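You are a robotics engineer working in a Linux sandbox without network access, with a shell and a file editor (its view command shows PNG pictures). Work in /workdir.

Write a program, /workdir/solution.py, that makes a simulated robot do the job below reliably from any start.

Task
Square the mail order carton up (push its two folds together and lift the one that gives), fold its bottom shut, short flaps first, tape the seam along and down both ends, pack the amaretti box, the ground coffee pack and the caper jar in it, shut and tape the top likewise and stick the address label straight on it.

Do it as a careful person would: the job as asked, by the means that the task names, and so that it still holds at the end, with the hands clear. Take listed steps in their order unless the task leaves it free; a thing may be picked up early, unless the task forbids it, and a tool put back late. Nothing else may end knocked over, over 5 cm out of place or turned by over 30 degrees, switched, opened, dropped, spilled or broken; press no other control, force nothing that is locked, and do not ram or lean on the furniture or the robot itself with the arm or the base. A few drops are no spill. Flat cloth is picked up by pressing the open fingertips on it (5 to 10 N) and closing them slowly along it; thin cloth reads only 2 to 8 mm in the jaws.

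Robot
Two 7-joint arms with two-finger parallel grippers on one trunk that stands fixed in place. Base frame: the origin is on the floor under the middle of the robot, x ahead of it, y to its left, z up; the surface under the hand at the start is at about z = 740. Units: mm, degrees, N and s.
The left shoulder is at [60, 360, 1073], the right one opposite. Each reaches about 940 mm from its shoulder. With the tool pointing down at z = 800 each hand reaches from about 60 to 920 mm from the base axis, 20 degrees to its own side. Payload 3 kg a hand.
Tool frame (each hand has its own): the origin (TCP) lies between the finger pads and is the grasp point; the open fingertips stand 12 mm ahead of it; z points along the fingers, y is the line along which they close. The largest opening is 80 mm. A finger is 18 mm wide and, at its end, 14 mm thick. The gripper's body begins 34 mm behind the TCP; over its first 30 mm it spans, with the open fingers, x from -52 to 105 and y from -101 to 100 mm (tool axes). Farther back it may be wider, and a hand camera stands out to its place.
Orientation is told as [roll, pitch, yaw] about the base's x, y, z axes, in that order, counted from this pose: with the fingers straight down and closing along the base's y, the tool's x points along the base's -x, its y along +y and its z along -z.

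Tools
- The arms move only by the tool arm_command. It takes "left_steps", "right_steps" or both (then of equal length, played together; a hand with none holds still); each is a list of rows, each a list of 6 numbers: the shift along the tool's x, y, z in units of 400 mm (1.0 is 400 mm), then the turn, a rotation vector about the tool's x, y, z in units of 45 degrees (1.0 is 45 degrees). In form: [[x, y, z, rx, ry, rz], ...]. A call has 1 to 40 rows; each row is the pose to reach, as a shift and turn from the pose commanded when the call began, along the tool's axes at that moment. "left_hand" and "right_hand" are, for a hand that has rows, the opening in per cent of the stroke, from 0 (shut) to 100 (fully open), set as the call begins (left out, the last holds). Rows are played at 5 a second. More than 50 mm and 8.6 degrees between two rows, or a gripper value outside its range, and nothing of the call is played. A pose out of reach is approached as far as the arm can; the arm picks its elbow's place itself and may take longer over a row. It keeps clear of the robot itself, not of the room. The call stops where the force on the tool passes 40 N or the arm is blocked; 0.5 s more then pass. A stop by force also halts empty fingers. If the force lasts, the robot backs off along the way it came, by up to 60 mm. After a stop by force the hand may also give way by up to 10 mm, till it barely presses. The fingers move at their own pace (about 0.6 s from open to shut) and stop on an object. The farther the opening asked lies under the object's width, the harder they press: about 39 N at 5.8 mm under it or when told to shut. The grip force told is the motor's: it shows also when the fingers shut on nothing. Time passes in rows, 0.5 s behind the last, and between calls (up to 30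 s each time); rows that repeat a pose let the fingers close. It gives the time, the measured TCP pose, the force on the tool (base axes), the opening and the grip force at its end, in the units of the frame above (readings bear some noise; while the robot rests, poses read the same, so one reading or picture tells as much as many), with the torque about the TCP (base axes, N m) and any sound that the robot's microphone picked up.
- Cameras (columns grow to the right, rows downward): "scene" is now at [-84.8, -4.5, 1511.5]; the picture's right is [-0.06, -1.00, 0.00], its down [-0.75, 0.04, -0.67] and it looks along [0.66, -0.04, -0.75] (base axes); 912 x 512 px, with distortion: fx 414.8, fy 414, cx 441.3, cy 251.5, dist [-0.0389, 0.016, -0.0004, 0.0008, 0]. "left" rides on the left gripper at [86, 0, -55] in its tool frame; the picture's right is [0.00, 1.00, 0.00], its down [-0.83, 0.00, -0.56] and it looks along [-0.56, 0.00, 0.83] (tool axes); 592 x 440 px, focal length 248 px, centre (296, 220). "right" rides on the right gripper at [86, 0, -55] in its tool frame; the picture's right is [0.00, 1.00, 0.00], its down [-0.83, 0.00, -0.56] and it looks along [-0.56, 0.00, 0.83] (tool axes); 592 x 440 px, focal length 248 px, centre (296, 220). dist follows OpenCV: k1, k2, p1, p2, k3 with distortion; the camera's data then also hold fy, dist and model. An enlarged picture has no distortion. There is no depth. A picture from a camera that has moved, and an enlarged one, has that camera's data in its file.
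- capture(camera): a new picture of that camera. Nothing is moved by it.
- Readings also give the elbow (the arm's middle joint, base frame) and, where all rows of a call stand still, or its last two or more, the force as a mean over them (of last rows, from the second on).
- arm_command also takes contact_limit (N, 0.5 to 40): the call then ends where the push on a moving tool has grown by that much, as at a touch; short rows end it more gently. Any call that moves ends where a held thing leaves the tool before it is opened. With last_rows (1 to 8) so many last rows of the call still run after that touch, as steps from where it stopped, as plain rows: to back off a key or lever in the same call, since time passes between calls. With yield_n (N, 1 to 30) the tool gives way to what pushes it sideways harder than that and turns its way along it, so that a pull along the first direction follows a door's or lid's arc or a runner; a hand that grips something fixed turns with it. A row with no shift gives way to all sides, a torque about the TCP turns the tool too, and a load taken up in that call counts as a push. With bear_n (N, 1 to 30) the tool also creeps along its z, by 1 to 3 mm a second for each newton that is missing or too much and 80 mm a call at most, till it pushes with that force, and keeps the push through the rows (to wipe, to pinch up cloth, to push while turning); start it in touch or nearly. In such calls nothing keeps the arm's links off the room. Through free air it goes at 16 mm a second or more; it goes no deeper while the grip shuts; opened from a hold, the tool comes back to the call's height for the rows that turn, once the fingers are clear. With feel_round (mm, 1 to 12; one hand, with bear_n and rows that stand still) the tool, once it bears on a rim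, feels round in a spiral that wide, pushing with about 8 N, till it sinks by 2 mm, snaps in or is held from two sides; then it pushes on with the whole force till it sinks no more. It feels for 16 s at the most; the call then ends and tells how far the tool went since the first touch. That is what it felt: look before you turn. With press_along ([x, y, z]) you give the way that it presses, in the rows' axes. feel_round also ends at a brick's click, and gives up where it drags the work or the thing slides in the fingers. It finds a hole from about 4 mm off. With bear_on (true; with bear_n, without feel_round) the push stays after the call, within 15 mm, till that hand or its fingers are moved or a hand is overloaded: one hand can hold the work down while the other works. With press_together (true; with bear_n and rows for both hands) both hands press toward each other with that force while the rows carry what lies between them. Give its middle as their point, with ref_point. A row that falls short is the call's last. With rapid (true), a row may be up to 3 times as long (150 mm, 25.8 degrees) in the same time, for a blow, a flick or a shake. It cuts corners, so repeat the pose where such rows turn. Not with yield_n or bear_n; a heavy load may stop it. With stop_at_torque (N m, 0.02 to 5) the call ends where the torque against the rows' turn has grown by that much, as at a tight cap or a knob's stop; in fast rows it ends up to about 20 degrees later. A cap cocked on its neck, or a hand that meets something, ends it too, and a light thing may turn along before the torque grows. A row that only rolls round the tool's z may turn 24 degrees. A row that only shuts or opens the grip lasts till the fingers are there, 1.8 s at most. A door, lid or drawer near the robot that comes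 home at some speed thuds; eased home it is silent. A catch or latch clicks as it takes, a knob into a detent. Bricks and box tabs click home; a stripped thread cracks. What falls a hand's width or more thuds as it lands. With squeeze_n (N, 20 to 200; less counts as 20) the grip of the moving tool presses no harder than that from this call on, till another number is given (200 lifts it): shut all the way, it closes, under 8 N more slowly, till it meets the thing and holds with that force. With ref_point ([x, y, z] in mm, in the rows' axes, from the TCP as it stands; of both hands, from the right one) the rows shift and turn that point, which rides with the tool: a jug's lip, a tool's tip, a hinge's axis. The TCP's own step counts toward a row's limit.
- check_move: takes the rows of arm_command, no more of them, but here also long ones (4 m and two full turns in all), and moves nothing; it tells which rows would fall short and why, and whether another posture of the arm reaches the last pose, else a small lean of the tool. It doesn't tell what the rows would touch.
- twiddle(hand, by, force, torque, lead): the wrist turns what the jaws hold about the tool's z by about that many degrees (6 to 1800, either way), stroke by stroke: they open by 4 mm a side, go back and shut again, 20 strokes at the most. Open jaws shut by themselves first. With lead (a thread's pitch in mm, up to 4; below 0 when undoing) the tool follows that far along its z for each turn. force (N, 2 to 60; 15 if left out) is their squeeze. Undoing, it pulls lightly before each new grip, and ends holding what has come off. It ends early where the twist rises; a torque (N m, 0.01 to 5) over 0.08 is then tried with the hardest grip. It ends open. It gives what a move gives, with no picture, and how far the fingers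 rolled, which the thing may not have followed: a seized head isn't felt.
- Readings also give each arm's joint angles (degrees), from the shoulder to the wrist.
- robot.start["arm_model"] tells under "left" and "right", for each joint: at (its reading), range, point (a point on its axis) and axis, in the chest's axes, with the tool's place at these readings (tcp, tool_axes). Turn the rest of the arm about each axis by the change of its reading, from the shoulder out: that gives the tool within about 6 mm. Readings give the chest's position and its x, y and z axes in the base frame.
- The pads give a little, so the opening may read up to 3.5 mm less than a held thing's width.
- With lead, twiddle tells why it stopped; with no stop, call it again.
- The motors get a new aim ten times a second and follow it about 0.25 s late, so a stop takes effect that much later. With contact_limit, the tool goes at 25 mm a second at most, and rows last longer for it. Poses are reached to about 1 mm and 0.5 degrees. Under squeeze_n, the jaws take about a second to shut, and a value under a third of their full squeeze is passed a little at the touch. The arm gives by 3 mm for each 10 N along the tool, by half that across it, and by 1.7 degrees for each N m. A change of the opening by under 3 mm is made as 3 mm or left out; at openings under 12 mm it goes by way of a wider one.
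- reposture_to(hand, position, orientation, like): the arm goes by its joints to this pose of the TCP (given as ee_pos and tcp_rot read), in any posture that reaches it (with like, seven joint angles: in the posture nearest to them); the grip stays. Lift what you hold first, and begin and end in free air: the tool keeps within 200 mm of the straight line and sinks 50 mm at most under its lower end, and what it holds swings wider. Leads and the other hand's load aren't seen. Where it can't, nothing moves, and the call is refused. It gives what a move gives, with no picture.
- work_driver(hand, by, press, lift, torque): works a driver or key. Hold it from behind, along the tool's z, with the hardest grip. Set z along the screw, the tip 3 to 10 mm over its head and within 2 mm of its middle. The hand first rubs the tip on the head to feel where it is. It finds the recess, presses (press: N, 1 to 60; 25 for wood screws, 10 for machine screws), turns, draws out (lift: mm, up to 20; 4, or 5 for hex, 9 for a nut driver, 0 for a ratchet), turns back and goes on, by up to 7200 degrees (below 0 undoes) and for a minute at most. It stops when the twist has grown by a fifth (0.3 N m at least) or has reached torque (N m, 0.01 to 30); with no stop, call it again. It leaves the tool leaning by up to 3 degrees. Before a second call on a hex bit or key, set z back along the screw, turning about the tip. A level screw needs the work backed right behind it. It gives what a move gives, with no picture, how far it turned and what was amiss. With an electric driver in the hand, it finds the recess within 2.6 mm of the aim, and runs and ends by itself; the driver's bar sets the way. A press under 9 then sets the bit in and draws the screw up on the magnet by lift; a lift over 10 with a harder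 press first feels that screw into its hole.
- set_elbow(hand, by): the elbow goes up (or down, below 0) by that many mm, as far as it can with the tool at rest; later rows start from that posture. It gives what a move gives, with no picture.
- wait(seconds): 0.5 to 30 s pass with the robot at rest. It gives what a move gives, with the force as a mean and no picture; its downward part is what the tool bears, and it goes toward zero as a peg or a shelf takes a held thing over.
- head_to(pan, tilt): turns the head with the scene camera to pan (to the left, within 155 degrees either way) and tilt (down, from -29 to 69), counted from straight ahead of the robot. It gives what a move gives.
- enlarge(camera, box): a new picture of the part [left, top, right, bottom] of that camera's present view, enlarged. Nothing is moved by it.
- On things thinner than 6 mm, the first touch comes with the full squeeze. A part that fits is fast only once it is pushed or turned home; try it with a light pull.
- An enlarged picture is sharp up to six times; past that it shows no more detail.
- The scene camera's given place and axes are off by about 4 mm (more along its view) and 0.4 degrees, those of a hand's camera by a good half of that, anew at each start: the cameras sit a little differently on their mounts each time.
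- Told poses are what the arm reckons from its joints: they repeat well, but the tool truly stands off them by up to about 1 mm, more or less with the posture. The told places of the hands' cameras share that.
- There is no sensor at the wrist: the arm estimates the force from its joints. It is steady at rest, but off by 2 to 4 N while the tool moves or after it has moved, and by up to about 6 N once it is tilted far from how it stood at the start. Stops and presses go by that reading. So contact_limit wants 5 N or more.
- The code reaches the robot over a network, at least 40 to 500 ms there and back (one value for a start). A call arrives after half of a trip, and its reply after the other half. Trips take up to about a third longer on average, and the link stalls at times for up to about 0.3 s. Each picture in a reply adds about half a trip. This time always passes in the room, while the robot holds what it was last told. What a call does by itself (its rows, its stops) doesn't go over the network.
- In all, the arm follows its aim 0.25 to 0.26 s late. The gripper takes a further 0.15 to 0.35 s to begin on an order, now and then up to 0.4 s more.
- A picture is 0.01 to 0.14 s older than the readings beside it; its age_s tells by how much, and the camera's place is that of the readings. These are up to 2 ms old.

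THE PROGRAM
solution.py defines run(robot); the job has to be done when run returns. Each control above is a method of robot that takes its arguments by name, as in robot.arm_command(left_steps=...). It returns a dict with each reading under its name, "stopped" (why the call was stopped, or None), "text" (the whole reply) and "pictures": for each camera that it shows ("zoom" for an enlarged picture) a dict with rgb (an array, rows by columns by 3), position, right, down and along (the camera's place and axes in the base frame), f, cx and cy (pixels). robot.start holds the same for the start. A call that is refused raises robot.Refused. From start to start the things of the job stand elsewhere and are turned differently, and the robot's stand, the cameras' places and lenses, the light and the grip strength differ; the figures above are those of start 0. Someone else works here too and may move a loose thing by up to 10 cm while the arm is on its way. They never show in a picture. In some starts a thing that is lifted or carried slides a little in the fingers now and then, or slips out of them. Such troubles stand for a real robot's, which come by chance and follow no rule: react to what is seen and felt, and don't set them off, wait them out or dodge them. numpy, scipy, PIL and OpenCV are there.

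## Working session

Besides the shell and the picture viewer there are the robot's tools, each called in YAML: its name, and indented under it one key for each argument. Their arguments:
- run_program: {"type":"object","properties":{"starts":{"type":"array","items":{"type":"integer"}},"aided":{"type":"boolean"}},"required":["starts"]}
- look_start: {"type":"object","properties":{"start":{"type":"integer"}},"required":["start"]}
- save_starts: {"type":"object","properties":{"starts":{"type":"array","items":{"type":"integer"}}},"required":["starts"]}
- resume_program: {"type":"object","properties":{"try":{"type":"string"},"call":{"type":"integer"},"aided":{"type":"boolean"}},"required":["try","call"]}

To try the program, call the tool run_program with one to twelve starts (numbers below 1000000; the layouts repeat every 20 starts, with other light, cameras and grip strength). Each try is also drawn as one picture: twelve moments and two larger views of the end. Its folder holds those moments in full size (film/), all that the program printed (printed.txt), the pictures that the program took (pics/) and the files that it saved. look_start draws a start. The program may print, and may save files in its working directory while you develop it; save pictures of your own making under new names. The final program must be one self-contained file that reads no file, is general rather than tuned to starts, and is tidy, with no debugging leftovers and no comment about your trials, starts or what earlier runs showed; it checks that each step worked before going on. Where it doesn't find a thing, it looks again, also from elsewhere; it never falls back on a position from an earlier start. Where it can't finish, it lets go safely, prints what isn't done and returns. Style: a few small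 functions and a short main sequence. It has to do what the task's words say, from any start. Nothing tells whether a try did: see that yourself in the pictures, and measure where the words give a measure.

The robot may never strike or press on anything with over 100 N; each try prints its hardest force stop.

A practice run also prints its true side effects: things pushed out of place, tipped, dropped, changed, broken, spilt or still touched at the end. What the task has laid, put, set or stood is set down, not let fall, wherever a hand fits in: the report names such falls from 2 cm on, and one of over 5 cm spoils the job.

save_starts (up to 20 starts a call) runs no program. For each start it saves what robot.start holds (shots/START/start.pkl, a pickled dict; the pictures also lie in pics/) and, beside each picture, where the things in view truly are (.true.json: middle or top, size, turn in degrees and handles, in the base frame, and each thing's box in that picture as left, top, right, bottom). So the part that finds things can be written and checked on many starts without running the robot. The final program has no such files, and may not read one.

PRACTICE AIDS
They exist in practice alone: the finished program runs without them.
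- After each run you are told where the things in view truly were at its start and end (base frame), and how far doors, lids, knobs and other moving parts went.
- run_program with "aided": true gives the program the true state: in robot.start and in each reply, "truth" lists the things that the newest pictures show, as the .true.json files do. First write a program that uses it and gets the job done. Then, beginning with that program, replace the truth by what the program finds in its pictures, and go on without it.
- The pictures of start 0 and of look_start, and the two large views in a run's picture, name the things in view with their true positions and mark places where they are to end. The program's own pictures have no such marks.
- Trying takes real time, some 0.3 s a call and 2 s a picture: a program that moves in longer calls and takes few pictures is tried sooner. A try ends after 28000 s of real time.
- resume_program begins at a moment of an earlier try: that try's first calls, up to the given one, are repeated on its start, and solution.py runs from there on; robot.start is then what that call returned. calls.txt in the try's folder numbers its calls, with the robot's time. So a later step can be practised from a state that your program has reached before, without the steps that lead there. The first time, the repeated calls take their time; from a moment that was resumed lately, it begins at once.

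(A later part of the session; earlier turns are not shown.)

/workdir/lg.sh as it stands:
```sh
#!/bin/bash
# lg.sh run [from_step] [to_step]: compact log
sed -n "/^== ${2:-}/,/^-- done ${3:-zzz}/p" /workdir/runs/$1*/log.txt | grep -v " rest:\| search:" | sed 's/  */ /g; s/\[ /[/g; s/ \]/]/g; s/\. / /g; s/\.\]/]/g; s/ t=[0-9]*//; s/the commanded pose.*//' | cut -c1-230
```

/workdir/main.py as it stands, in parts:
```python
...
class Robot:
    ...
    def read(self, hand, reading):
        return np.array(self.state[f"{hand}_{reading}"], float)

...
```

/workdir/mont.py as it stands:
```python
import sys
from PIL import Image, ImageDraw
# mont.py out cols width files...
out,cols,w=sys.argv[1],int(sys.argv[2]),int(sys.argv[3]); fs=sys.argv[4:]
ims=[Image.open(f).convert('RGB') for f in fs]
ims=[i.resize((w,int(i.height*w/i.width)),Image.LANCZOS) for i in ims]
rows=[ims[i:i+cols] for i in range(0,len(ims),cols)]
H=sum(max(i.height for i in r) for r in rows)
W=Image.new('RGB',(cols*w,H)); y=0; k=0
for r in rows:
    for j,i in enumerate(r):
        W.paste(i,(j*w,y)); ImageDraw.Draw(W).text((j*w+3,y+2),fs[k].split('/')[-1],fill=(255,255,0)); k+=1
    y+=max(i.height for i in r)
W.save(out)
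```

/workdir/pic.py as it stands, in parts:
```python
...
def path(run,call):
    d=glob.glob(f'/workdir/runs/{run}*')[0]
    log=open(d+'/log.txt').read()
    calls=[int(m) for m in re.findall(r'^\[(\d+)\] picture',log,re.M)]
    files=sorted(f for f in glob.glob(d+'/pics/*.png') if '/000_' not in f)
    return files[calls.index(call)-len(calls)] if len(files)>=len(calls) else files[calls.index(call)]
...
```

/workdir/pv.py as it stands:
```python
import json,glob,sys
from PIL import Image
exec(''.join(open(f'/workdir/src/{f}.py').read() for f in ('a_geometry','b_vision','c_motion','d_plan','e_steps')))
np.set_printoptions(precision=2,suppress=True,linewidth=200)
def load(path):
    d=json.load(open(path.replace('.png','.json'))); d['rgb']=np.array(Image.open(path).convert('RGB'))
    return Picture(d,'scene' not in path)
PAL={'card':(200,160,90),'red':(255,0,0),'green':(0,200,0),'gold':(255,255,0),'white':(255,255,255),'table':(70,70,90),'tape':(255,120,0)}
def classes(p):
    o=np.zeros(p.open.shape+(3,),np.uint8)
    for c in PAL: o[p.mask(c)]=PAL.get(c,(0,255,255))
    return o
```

```bash
cd /workdir && cat > tslip.py <<'EOF'
import sys,re,json,os,glob
for f in sorted(glob.glob(sys.argv[1]+'/log.txt')):
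    d=os.path.dirname(f); L=open(f).read().split('\n')
    T=json.load(open(d+'/truth.json')) if os.path.exists(d+'/truth.json') else {}
    for i,l in enumerate(L):
        if 'left the tool' in l and 'TROUBLE' in l:
            m=next(m for k in L[i::-1] if (m:=re.match(r'\[(\d+)\] (\w+):\d+ t=(\d+) (\w) p(\[.*?\])',k)))
            n=int(m[1]); o=''
            for name in ['red tape gun','amaretti box','ground coffee pack','caper jar']:
                a=[T[k][name] for k in T if int(k)<n and name in T[k]]; b=[T[k][name] for k in T if int(k)>n and name in T[k]]
                if a and b and max(abs(x-y) for x,y in zip(a[-1]['centre'],b[0]['centre']))>2: o+=' %s %s y%d -> %s y%d tilt %d'%(name[:6],a[-1]['centre'],a[-1]['yaw'],b[0]['centre'],b[0]['yaw'],b[0]['tilt'])
            print(d[5:],n,m[2],m[4],re.sub(' +',' ',m[5]),o)
EOF
python3 tslip.py 'runs/0[5-7]*'; ls -d runs/0[6-7]*_start* | wc -l; grep -l "using_gun" runs/0[6-7]*/log.txt | wc -l; ./lg.sh 074_start26 tape_top | grep "push \|shows\|saw\|held" | head -60 | cut -c1-70 | paste - - -
```

```text
057_start1 19 park_good l [547.8 -54.9 879.3]  ground [533.0, -123.0, 762.0] y-57 -> [531.0, -102.0, 762.0] y-57 tilt 0
062_start2 469 rest r [ 449.6 -559.2 1099.8] 
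065_start4 266 pack_good l [446.5 18.3 969.4]  amaret [457.0, 160.0, 765.0] y0 -> [452.0, 35.0, 765.0] y-119 tilt 0
066_start5 20 make_room l [510.5 328.1 786.6] 
069_start8 140 run_tape r [ 791.8 -191.6 1102.4] 
072_start15 147 using_gun r [ 644. -738.5 828.5]  red ta [682.0, -715.0, 769.0] y7 -> [674.0, -725.0, 769.0] y18 tilt 0
072_start15 174 using_gun r [ 643.8 -753.9 830. ]  red ta [674.0, -724.0, 769.0] y19 -> [677.0, -737.0, 769.0] y23 tilt 0
073_start38 379 using_gun r [ 654.4 -652.3 829. ]  red ta [697.0, -635.0, 769.0] y0 -> [690.0, -660.0, 769.0] y10 tilt 0
074_start28 371 using_gun r [ 714.5 -638.9 939.1]  red ta [753.0, -615.0, 769.0] y10 -> [734.0, -678.0, 767.0] y39 tilt 176
62
36
 saw carton (558.0 -167.8 13.2) [91.8 90 41.4] match 0.96	 held at (560.5 -166.2 12.6) match 0.91	 saw tape gun (756.9 -619.7 1.8) match 0.63
 shows red 1.00 (10)	 push -0.8 at (116, -48, 0) [15.5 0 0]	 push -0.5 at (116, -48, 0) [14 0 0]
 push -0.6 at (116, -48, 0) [12.5 0 0]	 push -0.2 at (116, -48, 0) [11 0 0]	 push -0.4 at (116, -48, 0) [9.5 0 0]
 push -0.1 at (116, -48, 0) [8 0 0]	 push 1.0 at (116, -48, 0) [6.5 0 0]	 push 2.3 at (116, -48, 0) [5 0 0]
 push 2.6 at (116, -48, 0) [3.5 0 0]	 push 3.3 at (116, -48, 0) [2 0 0]	 push 3.1 at (116, -48, 0) [0.9 0 0]
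 push 3.7 at (116, -40, 0) [-0.3 0 0]	 push 3.4 at (116, -31, 0) [-1.2 0 0]	 push 3.8 at (116, -22, 0) [-2.2 0 0]
 push 3.4 at (116, -13, 0) [-3 0 0]	 push -6.8 at (103, 10, 10) [-3 0 10.5]	 push -6.4 at (103, 10, 10) [-3 0 9]
 push -6.6 at (103, 10, 10) [-3 0 7.5]	 push -3.2 at (103, 10, 10) [-3 0 6]	 push 0.2 at (103, 10, 10) [-3 0 4.5]
 push 0.2 at (103, 10, 10) [-3 0 4.5]	 push 0.3 at (103, 10, 10) [-3 0 4.5]	 push 0.3 at (103, 10, 10) [-3 0 4.5]
 push -0.3 at (97, 10, 10) [-3 0 4.5]	 push 0.5 at (91, 10, 10) [-3 0 4.5]	 push 0.5 at (85, 10, 10) [-3 0 4.5]
 push 0.9 at (-122, -9, 50) [-20.5 0 4.5]	 push 1.5 at (-122, -9, 50) [-19 0 4.5]	 push 1.4 at (-122, -9, 50) [-17.5 0 4.5]
 push 1.4 at (-122, -9, 50) [-16 0 4.5]	 push 0.7 at (-122, -9, 50) [-14.5 0 4.5]	 push 0.8 at (-122, -9, 50) [-13 0 4.5]
 push 1.3 at (-122, -9, 50) [-11.5 0 4.5]	 push 1.5 at (-122, -9, 50) [-10 0 4.5]	 push 1.4 at (-122, -9, 50) [-8.5 0 4.5]
 push 2.2 at (-122, -9, 50) [-7 0 4.5]	 push 3.7 at (-122, -9, 50) [-5.5 0 4.5]	 push 4.4 at (-122, -9, 50) [-4 0 4.5]
 push 4.2 at (-122, -9, 50) [-2.5 0 4.5]	 push 3.8 at (-122, -9, 50) [-1 0 4.5]	 push 4.6 at (-122, -17, 50) [0.5 0 4.5]
 push 4.3 at (-122, -25, 50) [2 0 4.5]	 push 4.1 at (-122, -33, 50) [3.5 0 4.5]	 push 4.9 at (-122, -41, 50) [5 0 4.5]
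 push 4.1 at (-122, -49, 50) [6.3 0 4.5]	 saw carton (558.5 -167.8 13.2) [92.4 86.4 87.9] match 0.98	 shows tape 1.00 (82)
 shows tape 1.00 (82)	 shows tape 0.60 (49)	 saw carton (558.5 -168.0 13.4) [92.7 97.2 87.1] match 0.98
 held at (561.0 -162.8 13.1) match 0.91	 saw tape gun (761.5 -619.3 2.4) match 0.65	 shows red 1.00 (10)
 push -0.5 at (116, -48, 0) [15.5 0 0]	 push -0.2 at (116, -48, 0) [14 0 0]	 push -0.6 at (116, -48, 0) [12.5 0 0]
```

```bash
cd /workdir; cat tv3.py | head -30; ./lg.sh 074_start26 tape_top | grep "_pu:\|picture" | sed -n '5,16p;44,52p' | cut -c1-150
```

```text
exec(open('pv.py').read())
import re,glob
for run in sys.argv[1:]:
    L=open('runs/%s/log.txt'%run).read().split('\n'); box=None; rim=187
    for i,l in enumerate(L):
        if l.startswith('== tape_top'): rim=112
        m=re.match(r'\s+saw carton \((\S+) (\S+) (\S+)\)',l)
        if m: box=Place(*map(float,m.groups()))
        if 'is_taped' in l and 'picture' in L[i+1]:
            n=int(re.match(r'\[(\d+)',L[i+1]).group(1)); p=load('runs/%s/p%03d_right.png'%(run,n))
            end=np.sign(box.local(p.origin)[0])
            def tone(ac):
                px=p.pixels(box.world(block([end*115],ac,rim-np.arange(12,36,3)))).astype(np.float32)[None]
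                return cv2.remap(p.tones,px,None,cv2.INTER_LINEAR)[0].reshape(len(ac),-1,3).mean(0)
            a,b=tone((-12,-4,4,12)),tone((-50,-40,40,50)); d=a-b
            print(run,n,rim,int(end),'wall',b.mean(0).round(2),'d',d.mean(0).round(2),'rb',(d[:,0]-d[:,1]).round(2))
[354] _pu:1524 r p[718.6 -129.3 985.2] r[0 72 -77] F[-2 0.7 -5.8] T[10 6 0] o22.0 g24 e1255 
[355] _pu:1524 r p[716.7 -129.9 985.6] r[0 72 -77] F[-0.9 1.8 -6.7] T[9 11 22] o22.0 g23 e1256 
[356] _pu:1524 r p[714.5 -130.3 985.6] r[0 72 -77] F[-1.3 1.5 -6.2] T[0 6 4] o22.0 g23 e1258 
[357] _pu:1524 r p[713.6 -130.1 985.6] r[0 72 -77] F[-0.8 1.9 -5.7] T[-4 1 15] o22.0 g24 e1259 
[358] _pu:1524 r p[712.5 -131 985.5] r[0 72 -77] F[-1.1 1.9 -6.1] T[0 4 4] o22.0 g23 e1260 
[359] _pu:1524 r p[710.8 -131.6 985.5] r[0 72 -77] F[0 1.7 -7.5] T[11 9 20] o22.0 g24 e1260 
[360] _pu:1524 r p[709.3 -131.7 985.9] r[1 72 -76] F[-0.1 1.1 -6.1] T[8 -25 -4] o22.0 g23 e1262 
[361] _pu:1524 r p[708.2 -131.9 985] r[3 72 -74] F[0 3.3 -5.8] T[12 -58 -1] o22.0 g24 e1264 
[362] _pu:1524 r p[706.9 -132 985.2] r[3 72 -74] F[0.3 1.6 -6.2] T[22 -65 -10] o22.0 g23 e1265 
[363] _pu:1524 r p[705.9 -132.2 985.8] r[4 72 -73] F[1.9 2.8 -6.6] T[21 -67 6] o22.0 g24 e1267 
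[364] _pu:1524 r p[704.7 -132.5 985.9] r[4 72 -73] F[0.8 2.4 -7.2] T[33 -70 -2] o22.0 g24 e1267 
[365] _pu:1524 r p[703.4 -132.8 993.2] r[4 72 -73] F[3.7 3.2 -7.5] T[21 -56 18] o22.0 g24 e1272 
[407] _pu:1524 r p[322.6 -222.2 991.3] r[75 38 -10] F[-4.2 2.1 -6.4] T[-11 56 17] o22.4 g23 e1380 
[408] _pu:1524 r p[324.2 -221.5 983] r[75 38 -10] F[-5.7 2 -6.2] T[-15 57 3] o22.4 g23 e1384 
[409] _pu:1524 r p[325.3 -221.3 974.8] r[75 38 -10] F[-4.8 1.2 -7.3] T[-3 60 12] o22.8 g23 e1387 
[410] _pu:1524 r p[326.6 -221.4 966.8] r[75 38 -10] F[-5.4 2.9 -6.4] T[-16 50 2] o23.2 g23 e1389 
[411] _pu:1524 r p[328.2 -220.7 959] r[75 38 -10] F[-5.4 0.4 -6.2] T[-21 64 11] o23.2 g23 e1392 
[412] _pu:1524 r p[329.3 -221 951.6] r[75 38 -10] F[-4.5 0.1 -7.5] T[0 56 18] o23.2 g23 e1393 
[426] picture right bbf=90 btf=90 bw=92 fbf=90 ftf=90 lbf=89 ltf=90 lw=87 rtf=90 rw=87 C[556 -167 797] yaw 13.4 
[427] picture right bbf=90 btf=90 bw=92 fbf=90 ftf=90 lbf=89 ltf=90 lw=87 rtf=90 rw=87 C[556 -167 797] yaw 13.4 
[429] picture right bbf=90 btf=90 bw=92 fbf=90 ftf=90 lbf=89 ltf=90 lw=87 rtf=90 rw=87 C[556 -167 797] yaw 13.4 
```

```bash
cd /workdir && ls runs/074_start26/p[4-6]*_right.png | tr '\n' ' '; python3 mont.py v/m.png 3 592 runs/074_start26/p42[79]_right.png runs/074_start26/p431_right.png $(ls runs/074_start26/p6*_right.png | tail -3); grep -h "push .* at (-122, -49\|push .* at (116, -13" runs/074_start26/log.txt
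```

```text
runs/074_start26/p426_right.png runs/074_start26/p427_right.png runs/074_start26/p429_right.png runs/074_start26/p431_right.png runs/074_start26/p441_right.png runs/074_start26/p451_right.png runs/074_start26/p453_right.png runs/074_start26/p457_right.png runs/074_start26/p542_right.png runs/074_start26/p543_right.png runs/074_start26/p545_right.png runs/074_start26/p547_right.png runs/074_start26/p556_right.png runs/074_start26/p566_right.png runs/074_start26/p568_right.png runs/074_start26/p572_right.png runs/074_start26/p652_right.png runs/074_start26/p653_right.png runs/074_start26/p655_right.png runs/074_start26/p657_right.png    push 4.4 at (116, -13, 0) [-6.2  0.   0. ]
   push 7.5 at (-122, -49, 74) [-1.4  0.   0.5]
   push 3.4 at (116, -13, 0) [-3.  0.  0.]
   push 4.1 at (-122, -49, 50) [6.3 0.  4.5]
   push 3.8 at (116, -13, 0) [-6.4  0.   0. ]
   push 5.5 at (-122, -49, 50) [7.2 0.  3. ]
   push 2.5 at (116, -13, 0) [-4.3  0.   0. ]
   push 5.0 at (-122, -49, 50) [6.4 0.  3. ]
```

View /workdir/v/m.png

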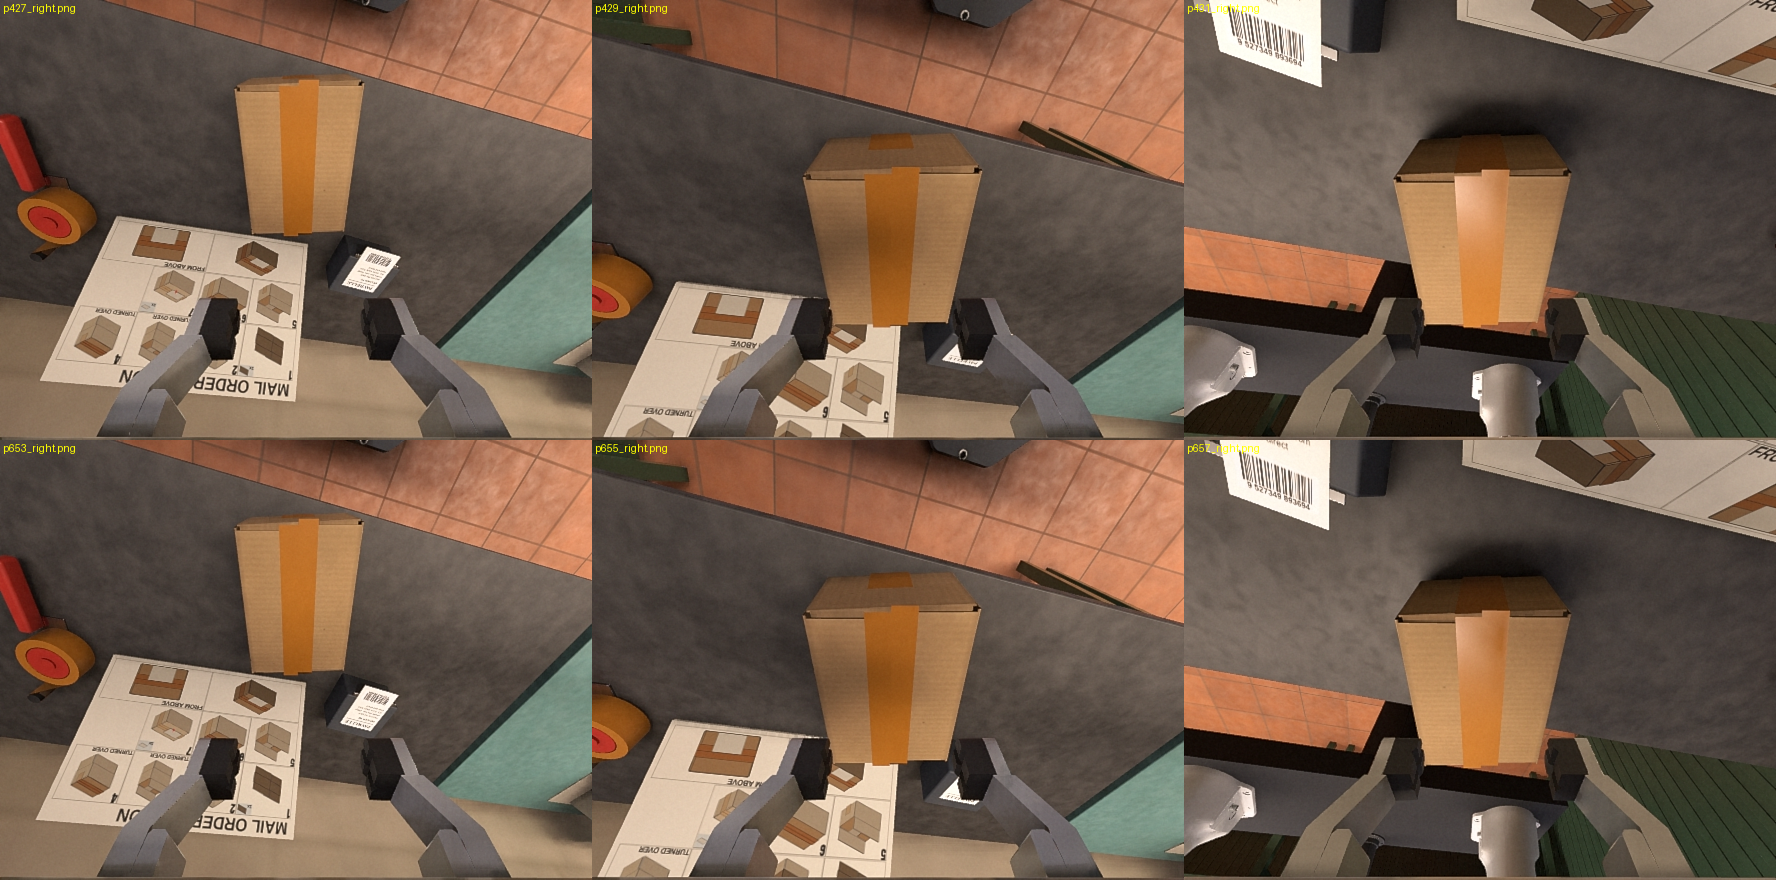

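```bash
cd /workdir && cat src/a_geometry.py src/b_vision.py
```

```text
"""Sets up a mail order carton, packs it, tapes it and labels it. Lengths are in mm, angles in degrees."""
from contextlib import contextmanager, suppress
from dataclasses import dataclass

import cv2
import numpy as np
from scipy.spatial.transform import Rotation

X, Y, Z = np.eye(3)
LEFT, RIGHT = "left", "right"
SIDE = {LEFT: 1, RIGHT: -1}
DOWN = np.diag([-1.0, 1.0, -1.0])  # tool axes with the fingers down, closing along y
TABLE = 740
TIP = 12  # from the TCP to the fingertips

# The carton: half its length and width between the creases, its walls' and flaps' height.
LENGTH, WIDTH, WALL, FLAP = 112, 76.5, 112, 75
GOODS = {  # colour, size, and the opening to ask for a grip that leaves no dent
    "amaretti box": ("red", (100, 52, 50), 47.5),
    "ground coffee pack": ("green", (90, 48, 45), 41),
    "caper jar": ("gold", (52, 52, 60), 34),
}


class Trouble(Exception):
    """A step did not go as it should."""


class OutOfReach(Trouble):
    """An arm fell short of its aim."""


class GivenUp(Exception):
    """A step went wrong time and again."""


def require(condition, complaint):
    if not condition:
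        raise Trouble(complaint)


# ---------------------------------------------------------------- geometry

def sin(angle):
    return np.sin(np.radians(angle))


def cos(angle):
    return np.cos(np.radians(angle))


def wrap(angle, period=360, around=0):
    return (angle - around + period / 2) % period - period / 2 + around


def turn(axis, angle):
    return Rotation.from_rotvec(np.multiply(axis, angle), degrees=True).as_matrix()


def rotvec(matrix):
    return Rotation.from_matrix(matrix).as_rotvec(degrees=True)


def distance(a, b):
    return np.linalg.norm(np.subtract(a, b), axis=-1)


@dataclass(frozen=True)
class Place:
    """A point of the table and a heading; its own coordinates are along, across (to the left) and up."""
    x: float
    y: float
    yaw: float = 0.0

    @property
    def xy(self):
        return np.array([self.x, self.y])

    @property
    def axes(self):
        c, s = cos(self.yaw), sin(self.yaw)
        return np.array([[c, -s, 0], [s, c, 0], [0, 0, 1]])

    def world(self, points):
        return np.asarray(points) @ self.axes.T + (self.x, self.y, TABLE)

    def local(self, points):
        return (np.asarray(points) - (self.x, self.y, TABLE)) @ self.axes

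    def moved(self, along=0, across=0, yaw=0):
        return Place(*self.world((along, across, 0))[:2], self.yaw + yaw)

    def pose(self, along, across, up, yaw=0, roll=0, pitch=0):
        """The tool pose here: fingers down, turned by yaw, then leaned about this place's own axes."""
        return self.world((along, across, up)), self.axes @ turn(Y, pitch) @ turn(X, roll) @ turn(Z, yaw) @ DOWN


def between(a, b, count):
    return [Place(*values) for values in np.linspace((a.x, a.y, a.yaw), (b.x, b.y, b.yaw), count)]


def offset(pose, shift=(0, 0, 0), tool=(0, 0, 0)):
    """The pose shifted along the base's axes and along its own."""
    return pose[0] + shift + pose[1] @ tool, pose[1]


def block(along, across, up):
    """The points of a lattice; with two values each, the corners of a block."""
    return np.array([(a, b, c) for a in along for b in across for c in up], float)


def disc(radius, up, along=0, across=0):
    return np.array([(along + radius * cos(a), across + radius * sin(a), z) for a in range(0, 360, 15) for z in up])


def patch(along, across):
    """Points spread over a rectangle."""
    return block(*(np.linspace(a, b, int((b - a) / 12) + 2) for a, b in (along, across)), [0])


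def gap(points, place, along, across):
    """How far the nearest of the points lies outside a rectangle of that place (below 0: inside)."""
    low, high = np.transpose([along, across])
    out = np.abs(place.local(points)[:, :2] - (low + high) / 2) - (high - low) / 2
    return (np.linalg.norm(np.maximum(out, 0), axis=1) + np.minimum(out.max(axis=1), 0)).min()


# ---------------------------------------------------------------- shapes, each a list of convex parts

def carton_shape(shear, short=0, long=0, upright=False):
    """The standing carton, its upper flaps folded in by these angles; upright: on its shut bottom."""
    base, lower = (2, 90) if upright else (FLAP, 0)
    slant = np.array([cos(shear), sin(shear), 0])
    parts = []
    for side in (1, -1):
        end = side * (LENGTH - 2) * X, (WIDTH - 4) * slant, side * np.cross(slant, Z), short, 4
        flank = side * WIDTH * slant, (LENGTH - 3.5) * X, side * Y, long, 0
        for middle, half, out, upper, sunk in (end, flank):
            corners = middle + block((-1, 1), (-1.7, 1.7), [0]) @ (half, out, Z)
            sheets = [(base, WALL * Z)] + [(level, FLAP * (way * cos(fold) * Z - sin(fold) * out))
                                           for level, way, fold in ((base + sunk, -1, lower), (base + WALL - sunk, 1, upper))]
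            parts += [np.r_[corners, corners + extent] + level * Z for level, extent in sheets]
    return parts


def lying_shape(shear):
    """The carton on its front wall; the bottom flaps point across, the left fold lies ahead."""
    rest = np.array([0, -FLAP - WALL / 2, WIDTH * sin(shear) + 3.5])
    return [part @ turn(X, 90) + rest for part in carton_shape(shear)]


def middle_height(tip):
    """Of the carton with its bottom shut, tipped so far from bottom up."""
    return 94.7 * abs(cos(tip)) + 114 * abs(sin(tip))


def tipped_shape(tip):
    tip = 90 * round(tip / 90)
    return [(part - middle_height(0) * Z) @ turn(Y, -tip) + middle_height(tip) * Z for part in carton_shape(90, 90, 90)]


def good_shape(name):
    length, width, height = GOODS[name][1]
    if name == "caper jar":
        return [disc(19.5, (height - 9, height))]  # its lid
    return [block((-length / 2, length / 2), (-width / 2, width / 2), (0, height))]


def label_shape(up):
    return [block((-57, 57), (-38, 38), [up])]


GUN_SHAPE = [disc(35, [56], 36.5, 10), block((-153, -22), (-27.5, -7.5), (9, 37))]  # its red hub and handle


# ---------------------------------------------------------------- vision

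# A colour is a list of blocks in log(red/green), log(blue/green), log(brightness) and the first two's sum,
# each counted from the table's grey.
ANY = (-9, 9)
CARD, TAPE = ((0.08, 0.3), (-0.52, -0.15), ANY, (-9, 0.015)), ((0.27, 0.7), (-9, -0.52), ANY, ANY)
COLOURS = {
    "card": [CARD],
    "tape": [TAPE],
    "carton": [CARD, TAPE],
    "red": [((0.9, 9), ANY, ANY, ANY), ((0.55, 9), (-0.45, 9), ANY, ANY), ((0.2, 9), (-0.07, 9), (0, 9), ANY)],
    "green": [((-9, -0.13), (-0.6, 0.1), ANY, ANY)],
    "gold": [((0.08, 0.36), (-9, -0.52), ANY, ANY)],
    "white": [((-0.12, 0.12), (-0.2, 0.15), (0.72, 9), ANY)],
    "table": [((-0.08, 0.08), (-0.1, 0.1), (-0.7, 0.6), ANY)],
}
FINGER_ROW = 280  # in a hand's picture, the fingers show below this row


class Picture:
    """A camera's picture with its colour cast taken out."""

    def __init__(self, data, on_hand):
        self.origin = np.array(data["position"], float)
        self.axes = np.array([data["right"], data["down"], data["along"]], float)
        self.lens = np.array([[data["f"], 0, data["cx"]], [0, data.get("fy") or data["f"], data["cy"]], [0, 0, 1]])
        rgb = np.ascontiguousarray(data["rgb"][:, :, :3])
        if data.get("dist") is not None:
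            rgb = cv2.undistort(rgb, self.lens, np.array(data["dist"], float))
        red, green, blue = np.moveaxis(np.log(cv2.GaussianBlur(rgb.astype(np.float32), (0, 0), 0.8) + 4), 2, 0)
        tones = np.dstack([red - green, blue - green, green, red + blue - 2 * green])
        samples = tones[::4, ::4].reshape(-1, 4)
        samples = samples[(samples[:, 2] > 3.3) & (samples[:, 2] < 4.8)]
        grey = np.array([0.05, -0.05, 4.2, 0])
        for radius in (0.2, 0.12, 0.08, 0.05):
            near = samples[distance(samples[:, :2], grey[:2]) < radius]
            grey = np.median(near, axis=0) if len(near) else grey
        self.tones = tones - grey
        self.open = np.ones(green.shape, bool)
        self.open[FINGER_ROW:] = not on_hand
        self.print_size = 7 if on_hand else 3

    def mask(self, colour):
        return np.any([cv2.inRange(self.tones, *np.transpose(ranges).astype(float)) for ranges in COLOURS[colour]], axis=0)

    def carton_mask(self, has_bottom):
        """Card and tape, with all that they enclose if it has a bottom, else without the shaded table inside."""
        mask = self.mask("carton").astype(np.uint8)
        if not has_bottom:
            return (mask > 0) & (self.tones[:, :, 2] > -0.7)
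        outlines = cv2.findContours(cv2.medianBlur(mask, 3), cv2.RETR_EXTERNAL, cv2.CHAIN_APPROX_SIMPLE)[0]
        return cv2.drawContours(mask, outlines, -1, 1, cv2.FILLED) > 0

    def pixels(self, points):
        seen = (points - self.origin) @ self.axes.T @ self.lens.T
        return seen[:, :2] / np.maximum(seen[:, 2:], 20)

    def tones_at(self, points):
        return cv2.remap(self.tones, self.pixels(points).astype(np.float32)[None], None, cv2.INTER_NEAREST)[0]

    def shows(self, colour, points):
        """Tells for each of these points whether the picture has the colour there."""
        pixels = self.pixels(points).astype(np.float32)[None]
        return cv2.remap(self.mask(colour).astype(np.uint8), pixels, None, cv2.INTER_NEAREST)[0] > 0

    def points(self, pixels, up):
        """Where these pixels lie, if that is so high over the table."""
        rays = np.c_[pixels, np.ones(len(pixels))] @ np.linalg.inv(self.lens).T @ self.axes
        return self.origin + rays * ((TABLE + up - self.origin[2]) / np.minimum(rays[:, 2:], -0.05))

    def draw(self, parts, place):
        canvas = np.zeros(self.open.shape, np.uint8)
        for part in parts:
            corners = np.round(self.pixels(place.world(part)) * 16).astype(np.int32)
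            cv2.fillConvexPoly(canvas, cv2.convexHull(corners), 1, shift=4)
        return canvas

    def blobs(self, colour):
        """The convex outlines of the patches of a colour, largest first. Pale print counts with a patch."""
        mask = self.mask(colour).astype(np.uint8)
        if colour in ("red", "green"):
            reach = np.ones((self.print_size,) * 2)
            mask |= cv2.dilate(cv2.medianBlur(mask, 3), reach) & (self.tones[:, :, 2] > 0.6) & ~self.mask("card")
            mask = cv2.morphologyEx(mask, cv2.MORPH_CLOSE, reach)
        mask = cv2.medianBlur(mask, 3)
        outlines = cv2.findContours(mask, cv2.RETR_EXTERNAL, cv2.CHAIN_APPROX_NONE)[0]
        return sorted((cv2.convexHull(o)[:, 0] for o in outlines if len(o) > 12), key=cv2.contourArea, reverse=True)

    def footprint(self, outline, up):
        """The place, length and width of the least rectangle round an outline at that height."""
        (x, y), (length, width), yaw = cv2.minAreaRect(self.points(outline, up)[:, :2].astype(np.float32))
        if width > length:
            length, width, yaw = width, length, yaw + 90
        return Place(x, y, wrap(yaw, 180)), length, width

    def filled(self, outlines):
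        canvas = np.zeros(self.open.shape, np.uint8)
        for outline in outlines:
            cv2.fillConvexPoly(canvas, outline, 1)
        return canvas > 0

    def fit(self, mask, shape, place, angles=(), step=8.0):
        """Shifts, turns and folds shape(*angles) till it covers the mask best. Gives place, angles and the match."""
        gain = cv2.GaussianBlur(np.where(mask, 1, -1).astype(np.float32), (0, 0), 1.5) * self.open

        def drawn(values):
            return self.draw(shape(*values[3:]), Place(*values[:3]))

        def score(values):
            return gain[drawn(values) > 0].sum()

        values = np.array([place.x, place.y, place.yaw, *angles], float)
        best = score(values)
        moves = np.diag([1, 1] + [0.6] * (len(values) - 2))
        while step > 0.2:
            before = best
            for move in (*moves, *-moves):
                while (trial := score(values + step * move)) > best:
                    values, best = values + step * move, trial
            step = step if best > before else step / 2
        inside = drawn(values)
        near = (cv2.dilate(inside, np.ones((15, 15))) > 0) & self.open
        match = (mask & (inside > 0))[near].sum() / max((mask | (inside > 0))[near].sum(), 1)
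        return Place(*values[:3]), values[3:], match


def find_block(picture, colour, parts, wanted):
    """The place of a one-coloured convex thing, among the patches that wanted(place) accepts; or None."""
    found = []
    low, high = parts[0].min(axis=0), parts[0].max(axis=0)
    for outline in picture.blobs(colour):
        place, length, width = picture.footprint(outline, (low[2] + high[2]) / 2)
        if wanted(place) and 0.7 < length / (high - low)[0] < 1.9 and 0.7 < width / (high - low)[1] < 2.6:
            mask = picture.filled([outline])
            found += [picture.fit(mask, lambda: parts, place.moved(yaw=yaw)) for yaw in (0, 60, -60)]
    place, _, match = max(found, key=lambda fit: fit[2], default=(None, None, 0))
    return Place(place.x, place.y, wrap(place.yaw, 180)) if match > 0.72 else None


def find_good(picture, name, wanted):
    return find_block(picture, GOODS[name][0], good_shape(name), wanted)


def find_label(picture, wanted, up=75):
    return find_block(picture, "white", label_shape(up), wanted)


def find_gun(picture, wanted):
    found = []
    outlines = [o for o in picture.blobs("red") if wanted(picture.footprint(o, 30)[0])]
    for outline in outlines:
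        hub, length, width = picture.footprint(outline, 56)
        if 42 < width and length < 95:
            for yaw in range(-180, 180, 30):
                guess = Place(hub.x, hub.y, yaw).moved(-37, -10)
                found.append(picture.fit(picture.filled(outlines), lambda: GUN_SHAPE, guess))
    place, _, match = max(found, key=lambda fit: fit[2], default=(None, None, 0))
    return Place(place.x, place.y, wrap(place.yaw)) if match > 0.72 else None


def find_flat_carton(picture, wanted):
    for outline in picture.blobs("card"):
        place, length, width = picture.footprint(outline, 8)
        if wanted(place) and abs(length - 375) < 50 and abs(width - 262) < 50:
            place = Place(place.x, place.y, wrap(place.yaw, 180, 80))
            place, _, match = picture.fit(picture.mask("card"), lambda: lying_shape(2), place)
            if match > 0.8:
                return place
    return None


def find_table(picture):
    """The x of the table's front edge, the y of its left one, and points along the foot of the leaflet behind."""
    xs, ys = np.arange(200, 1200, 4), np.arange(-700, 700, 4)
    pixels = picture.pixels(block(xs, ys, [TABLE])).astype(np.float32).reshape(len(xs), len(ys), 2)

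    def plan(colour):
        mask = cv2.remap(picture.mask(colour).astype(np.uint8), pixels, None, cv2.INTER_NEAREST)
        return cv2.morphologyEx(mask, cv2.MORPH_OPEN, np.ones((5, 5)))

    _, patches, sizes, _ = cv2.connectedComponentsWithStats(plan("table"))
    top = patches == 1 + sizes[1:, cv2.CC_STAT_AREA].argmax()
    front = np.percentile(xs[top[:, top.any(axis=0)].argmax(axis=0)], 20) + 10
    left = np.median(ys[::-1][top[abs(xs - front - 200) < 150, ::-1].argmax(axis=1)]) - 10
    paper = plan("white") * (xs > front + 340)[:, None]
    paper[-1] = 1
    return front, left, np.c_[xs[paper.argmax(axis=0)], ys, np.full(len(ys), TABLE)][(ys < 0)][::4]
```

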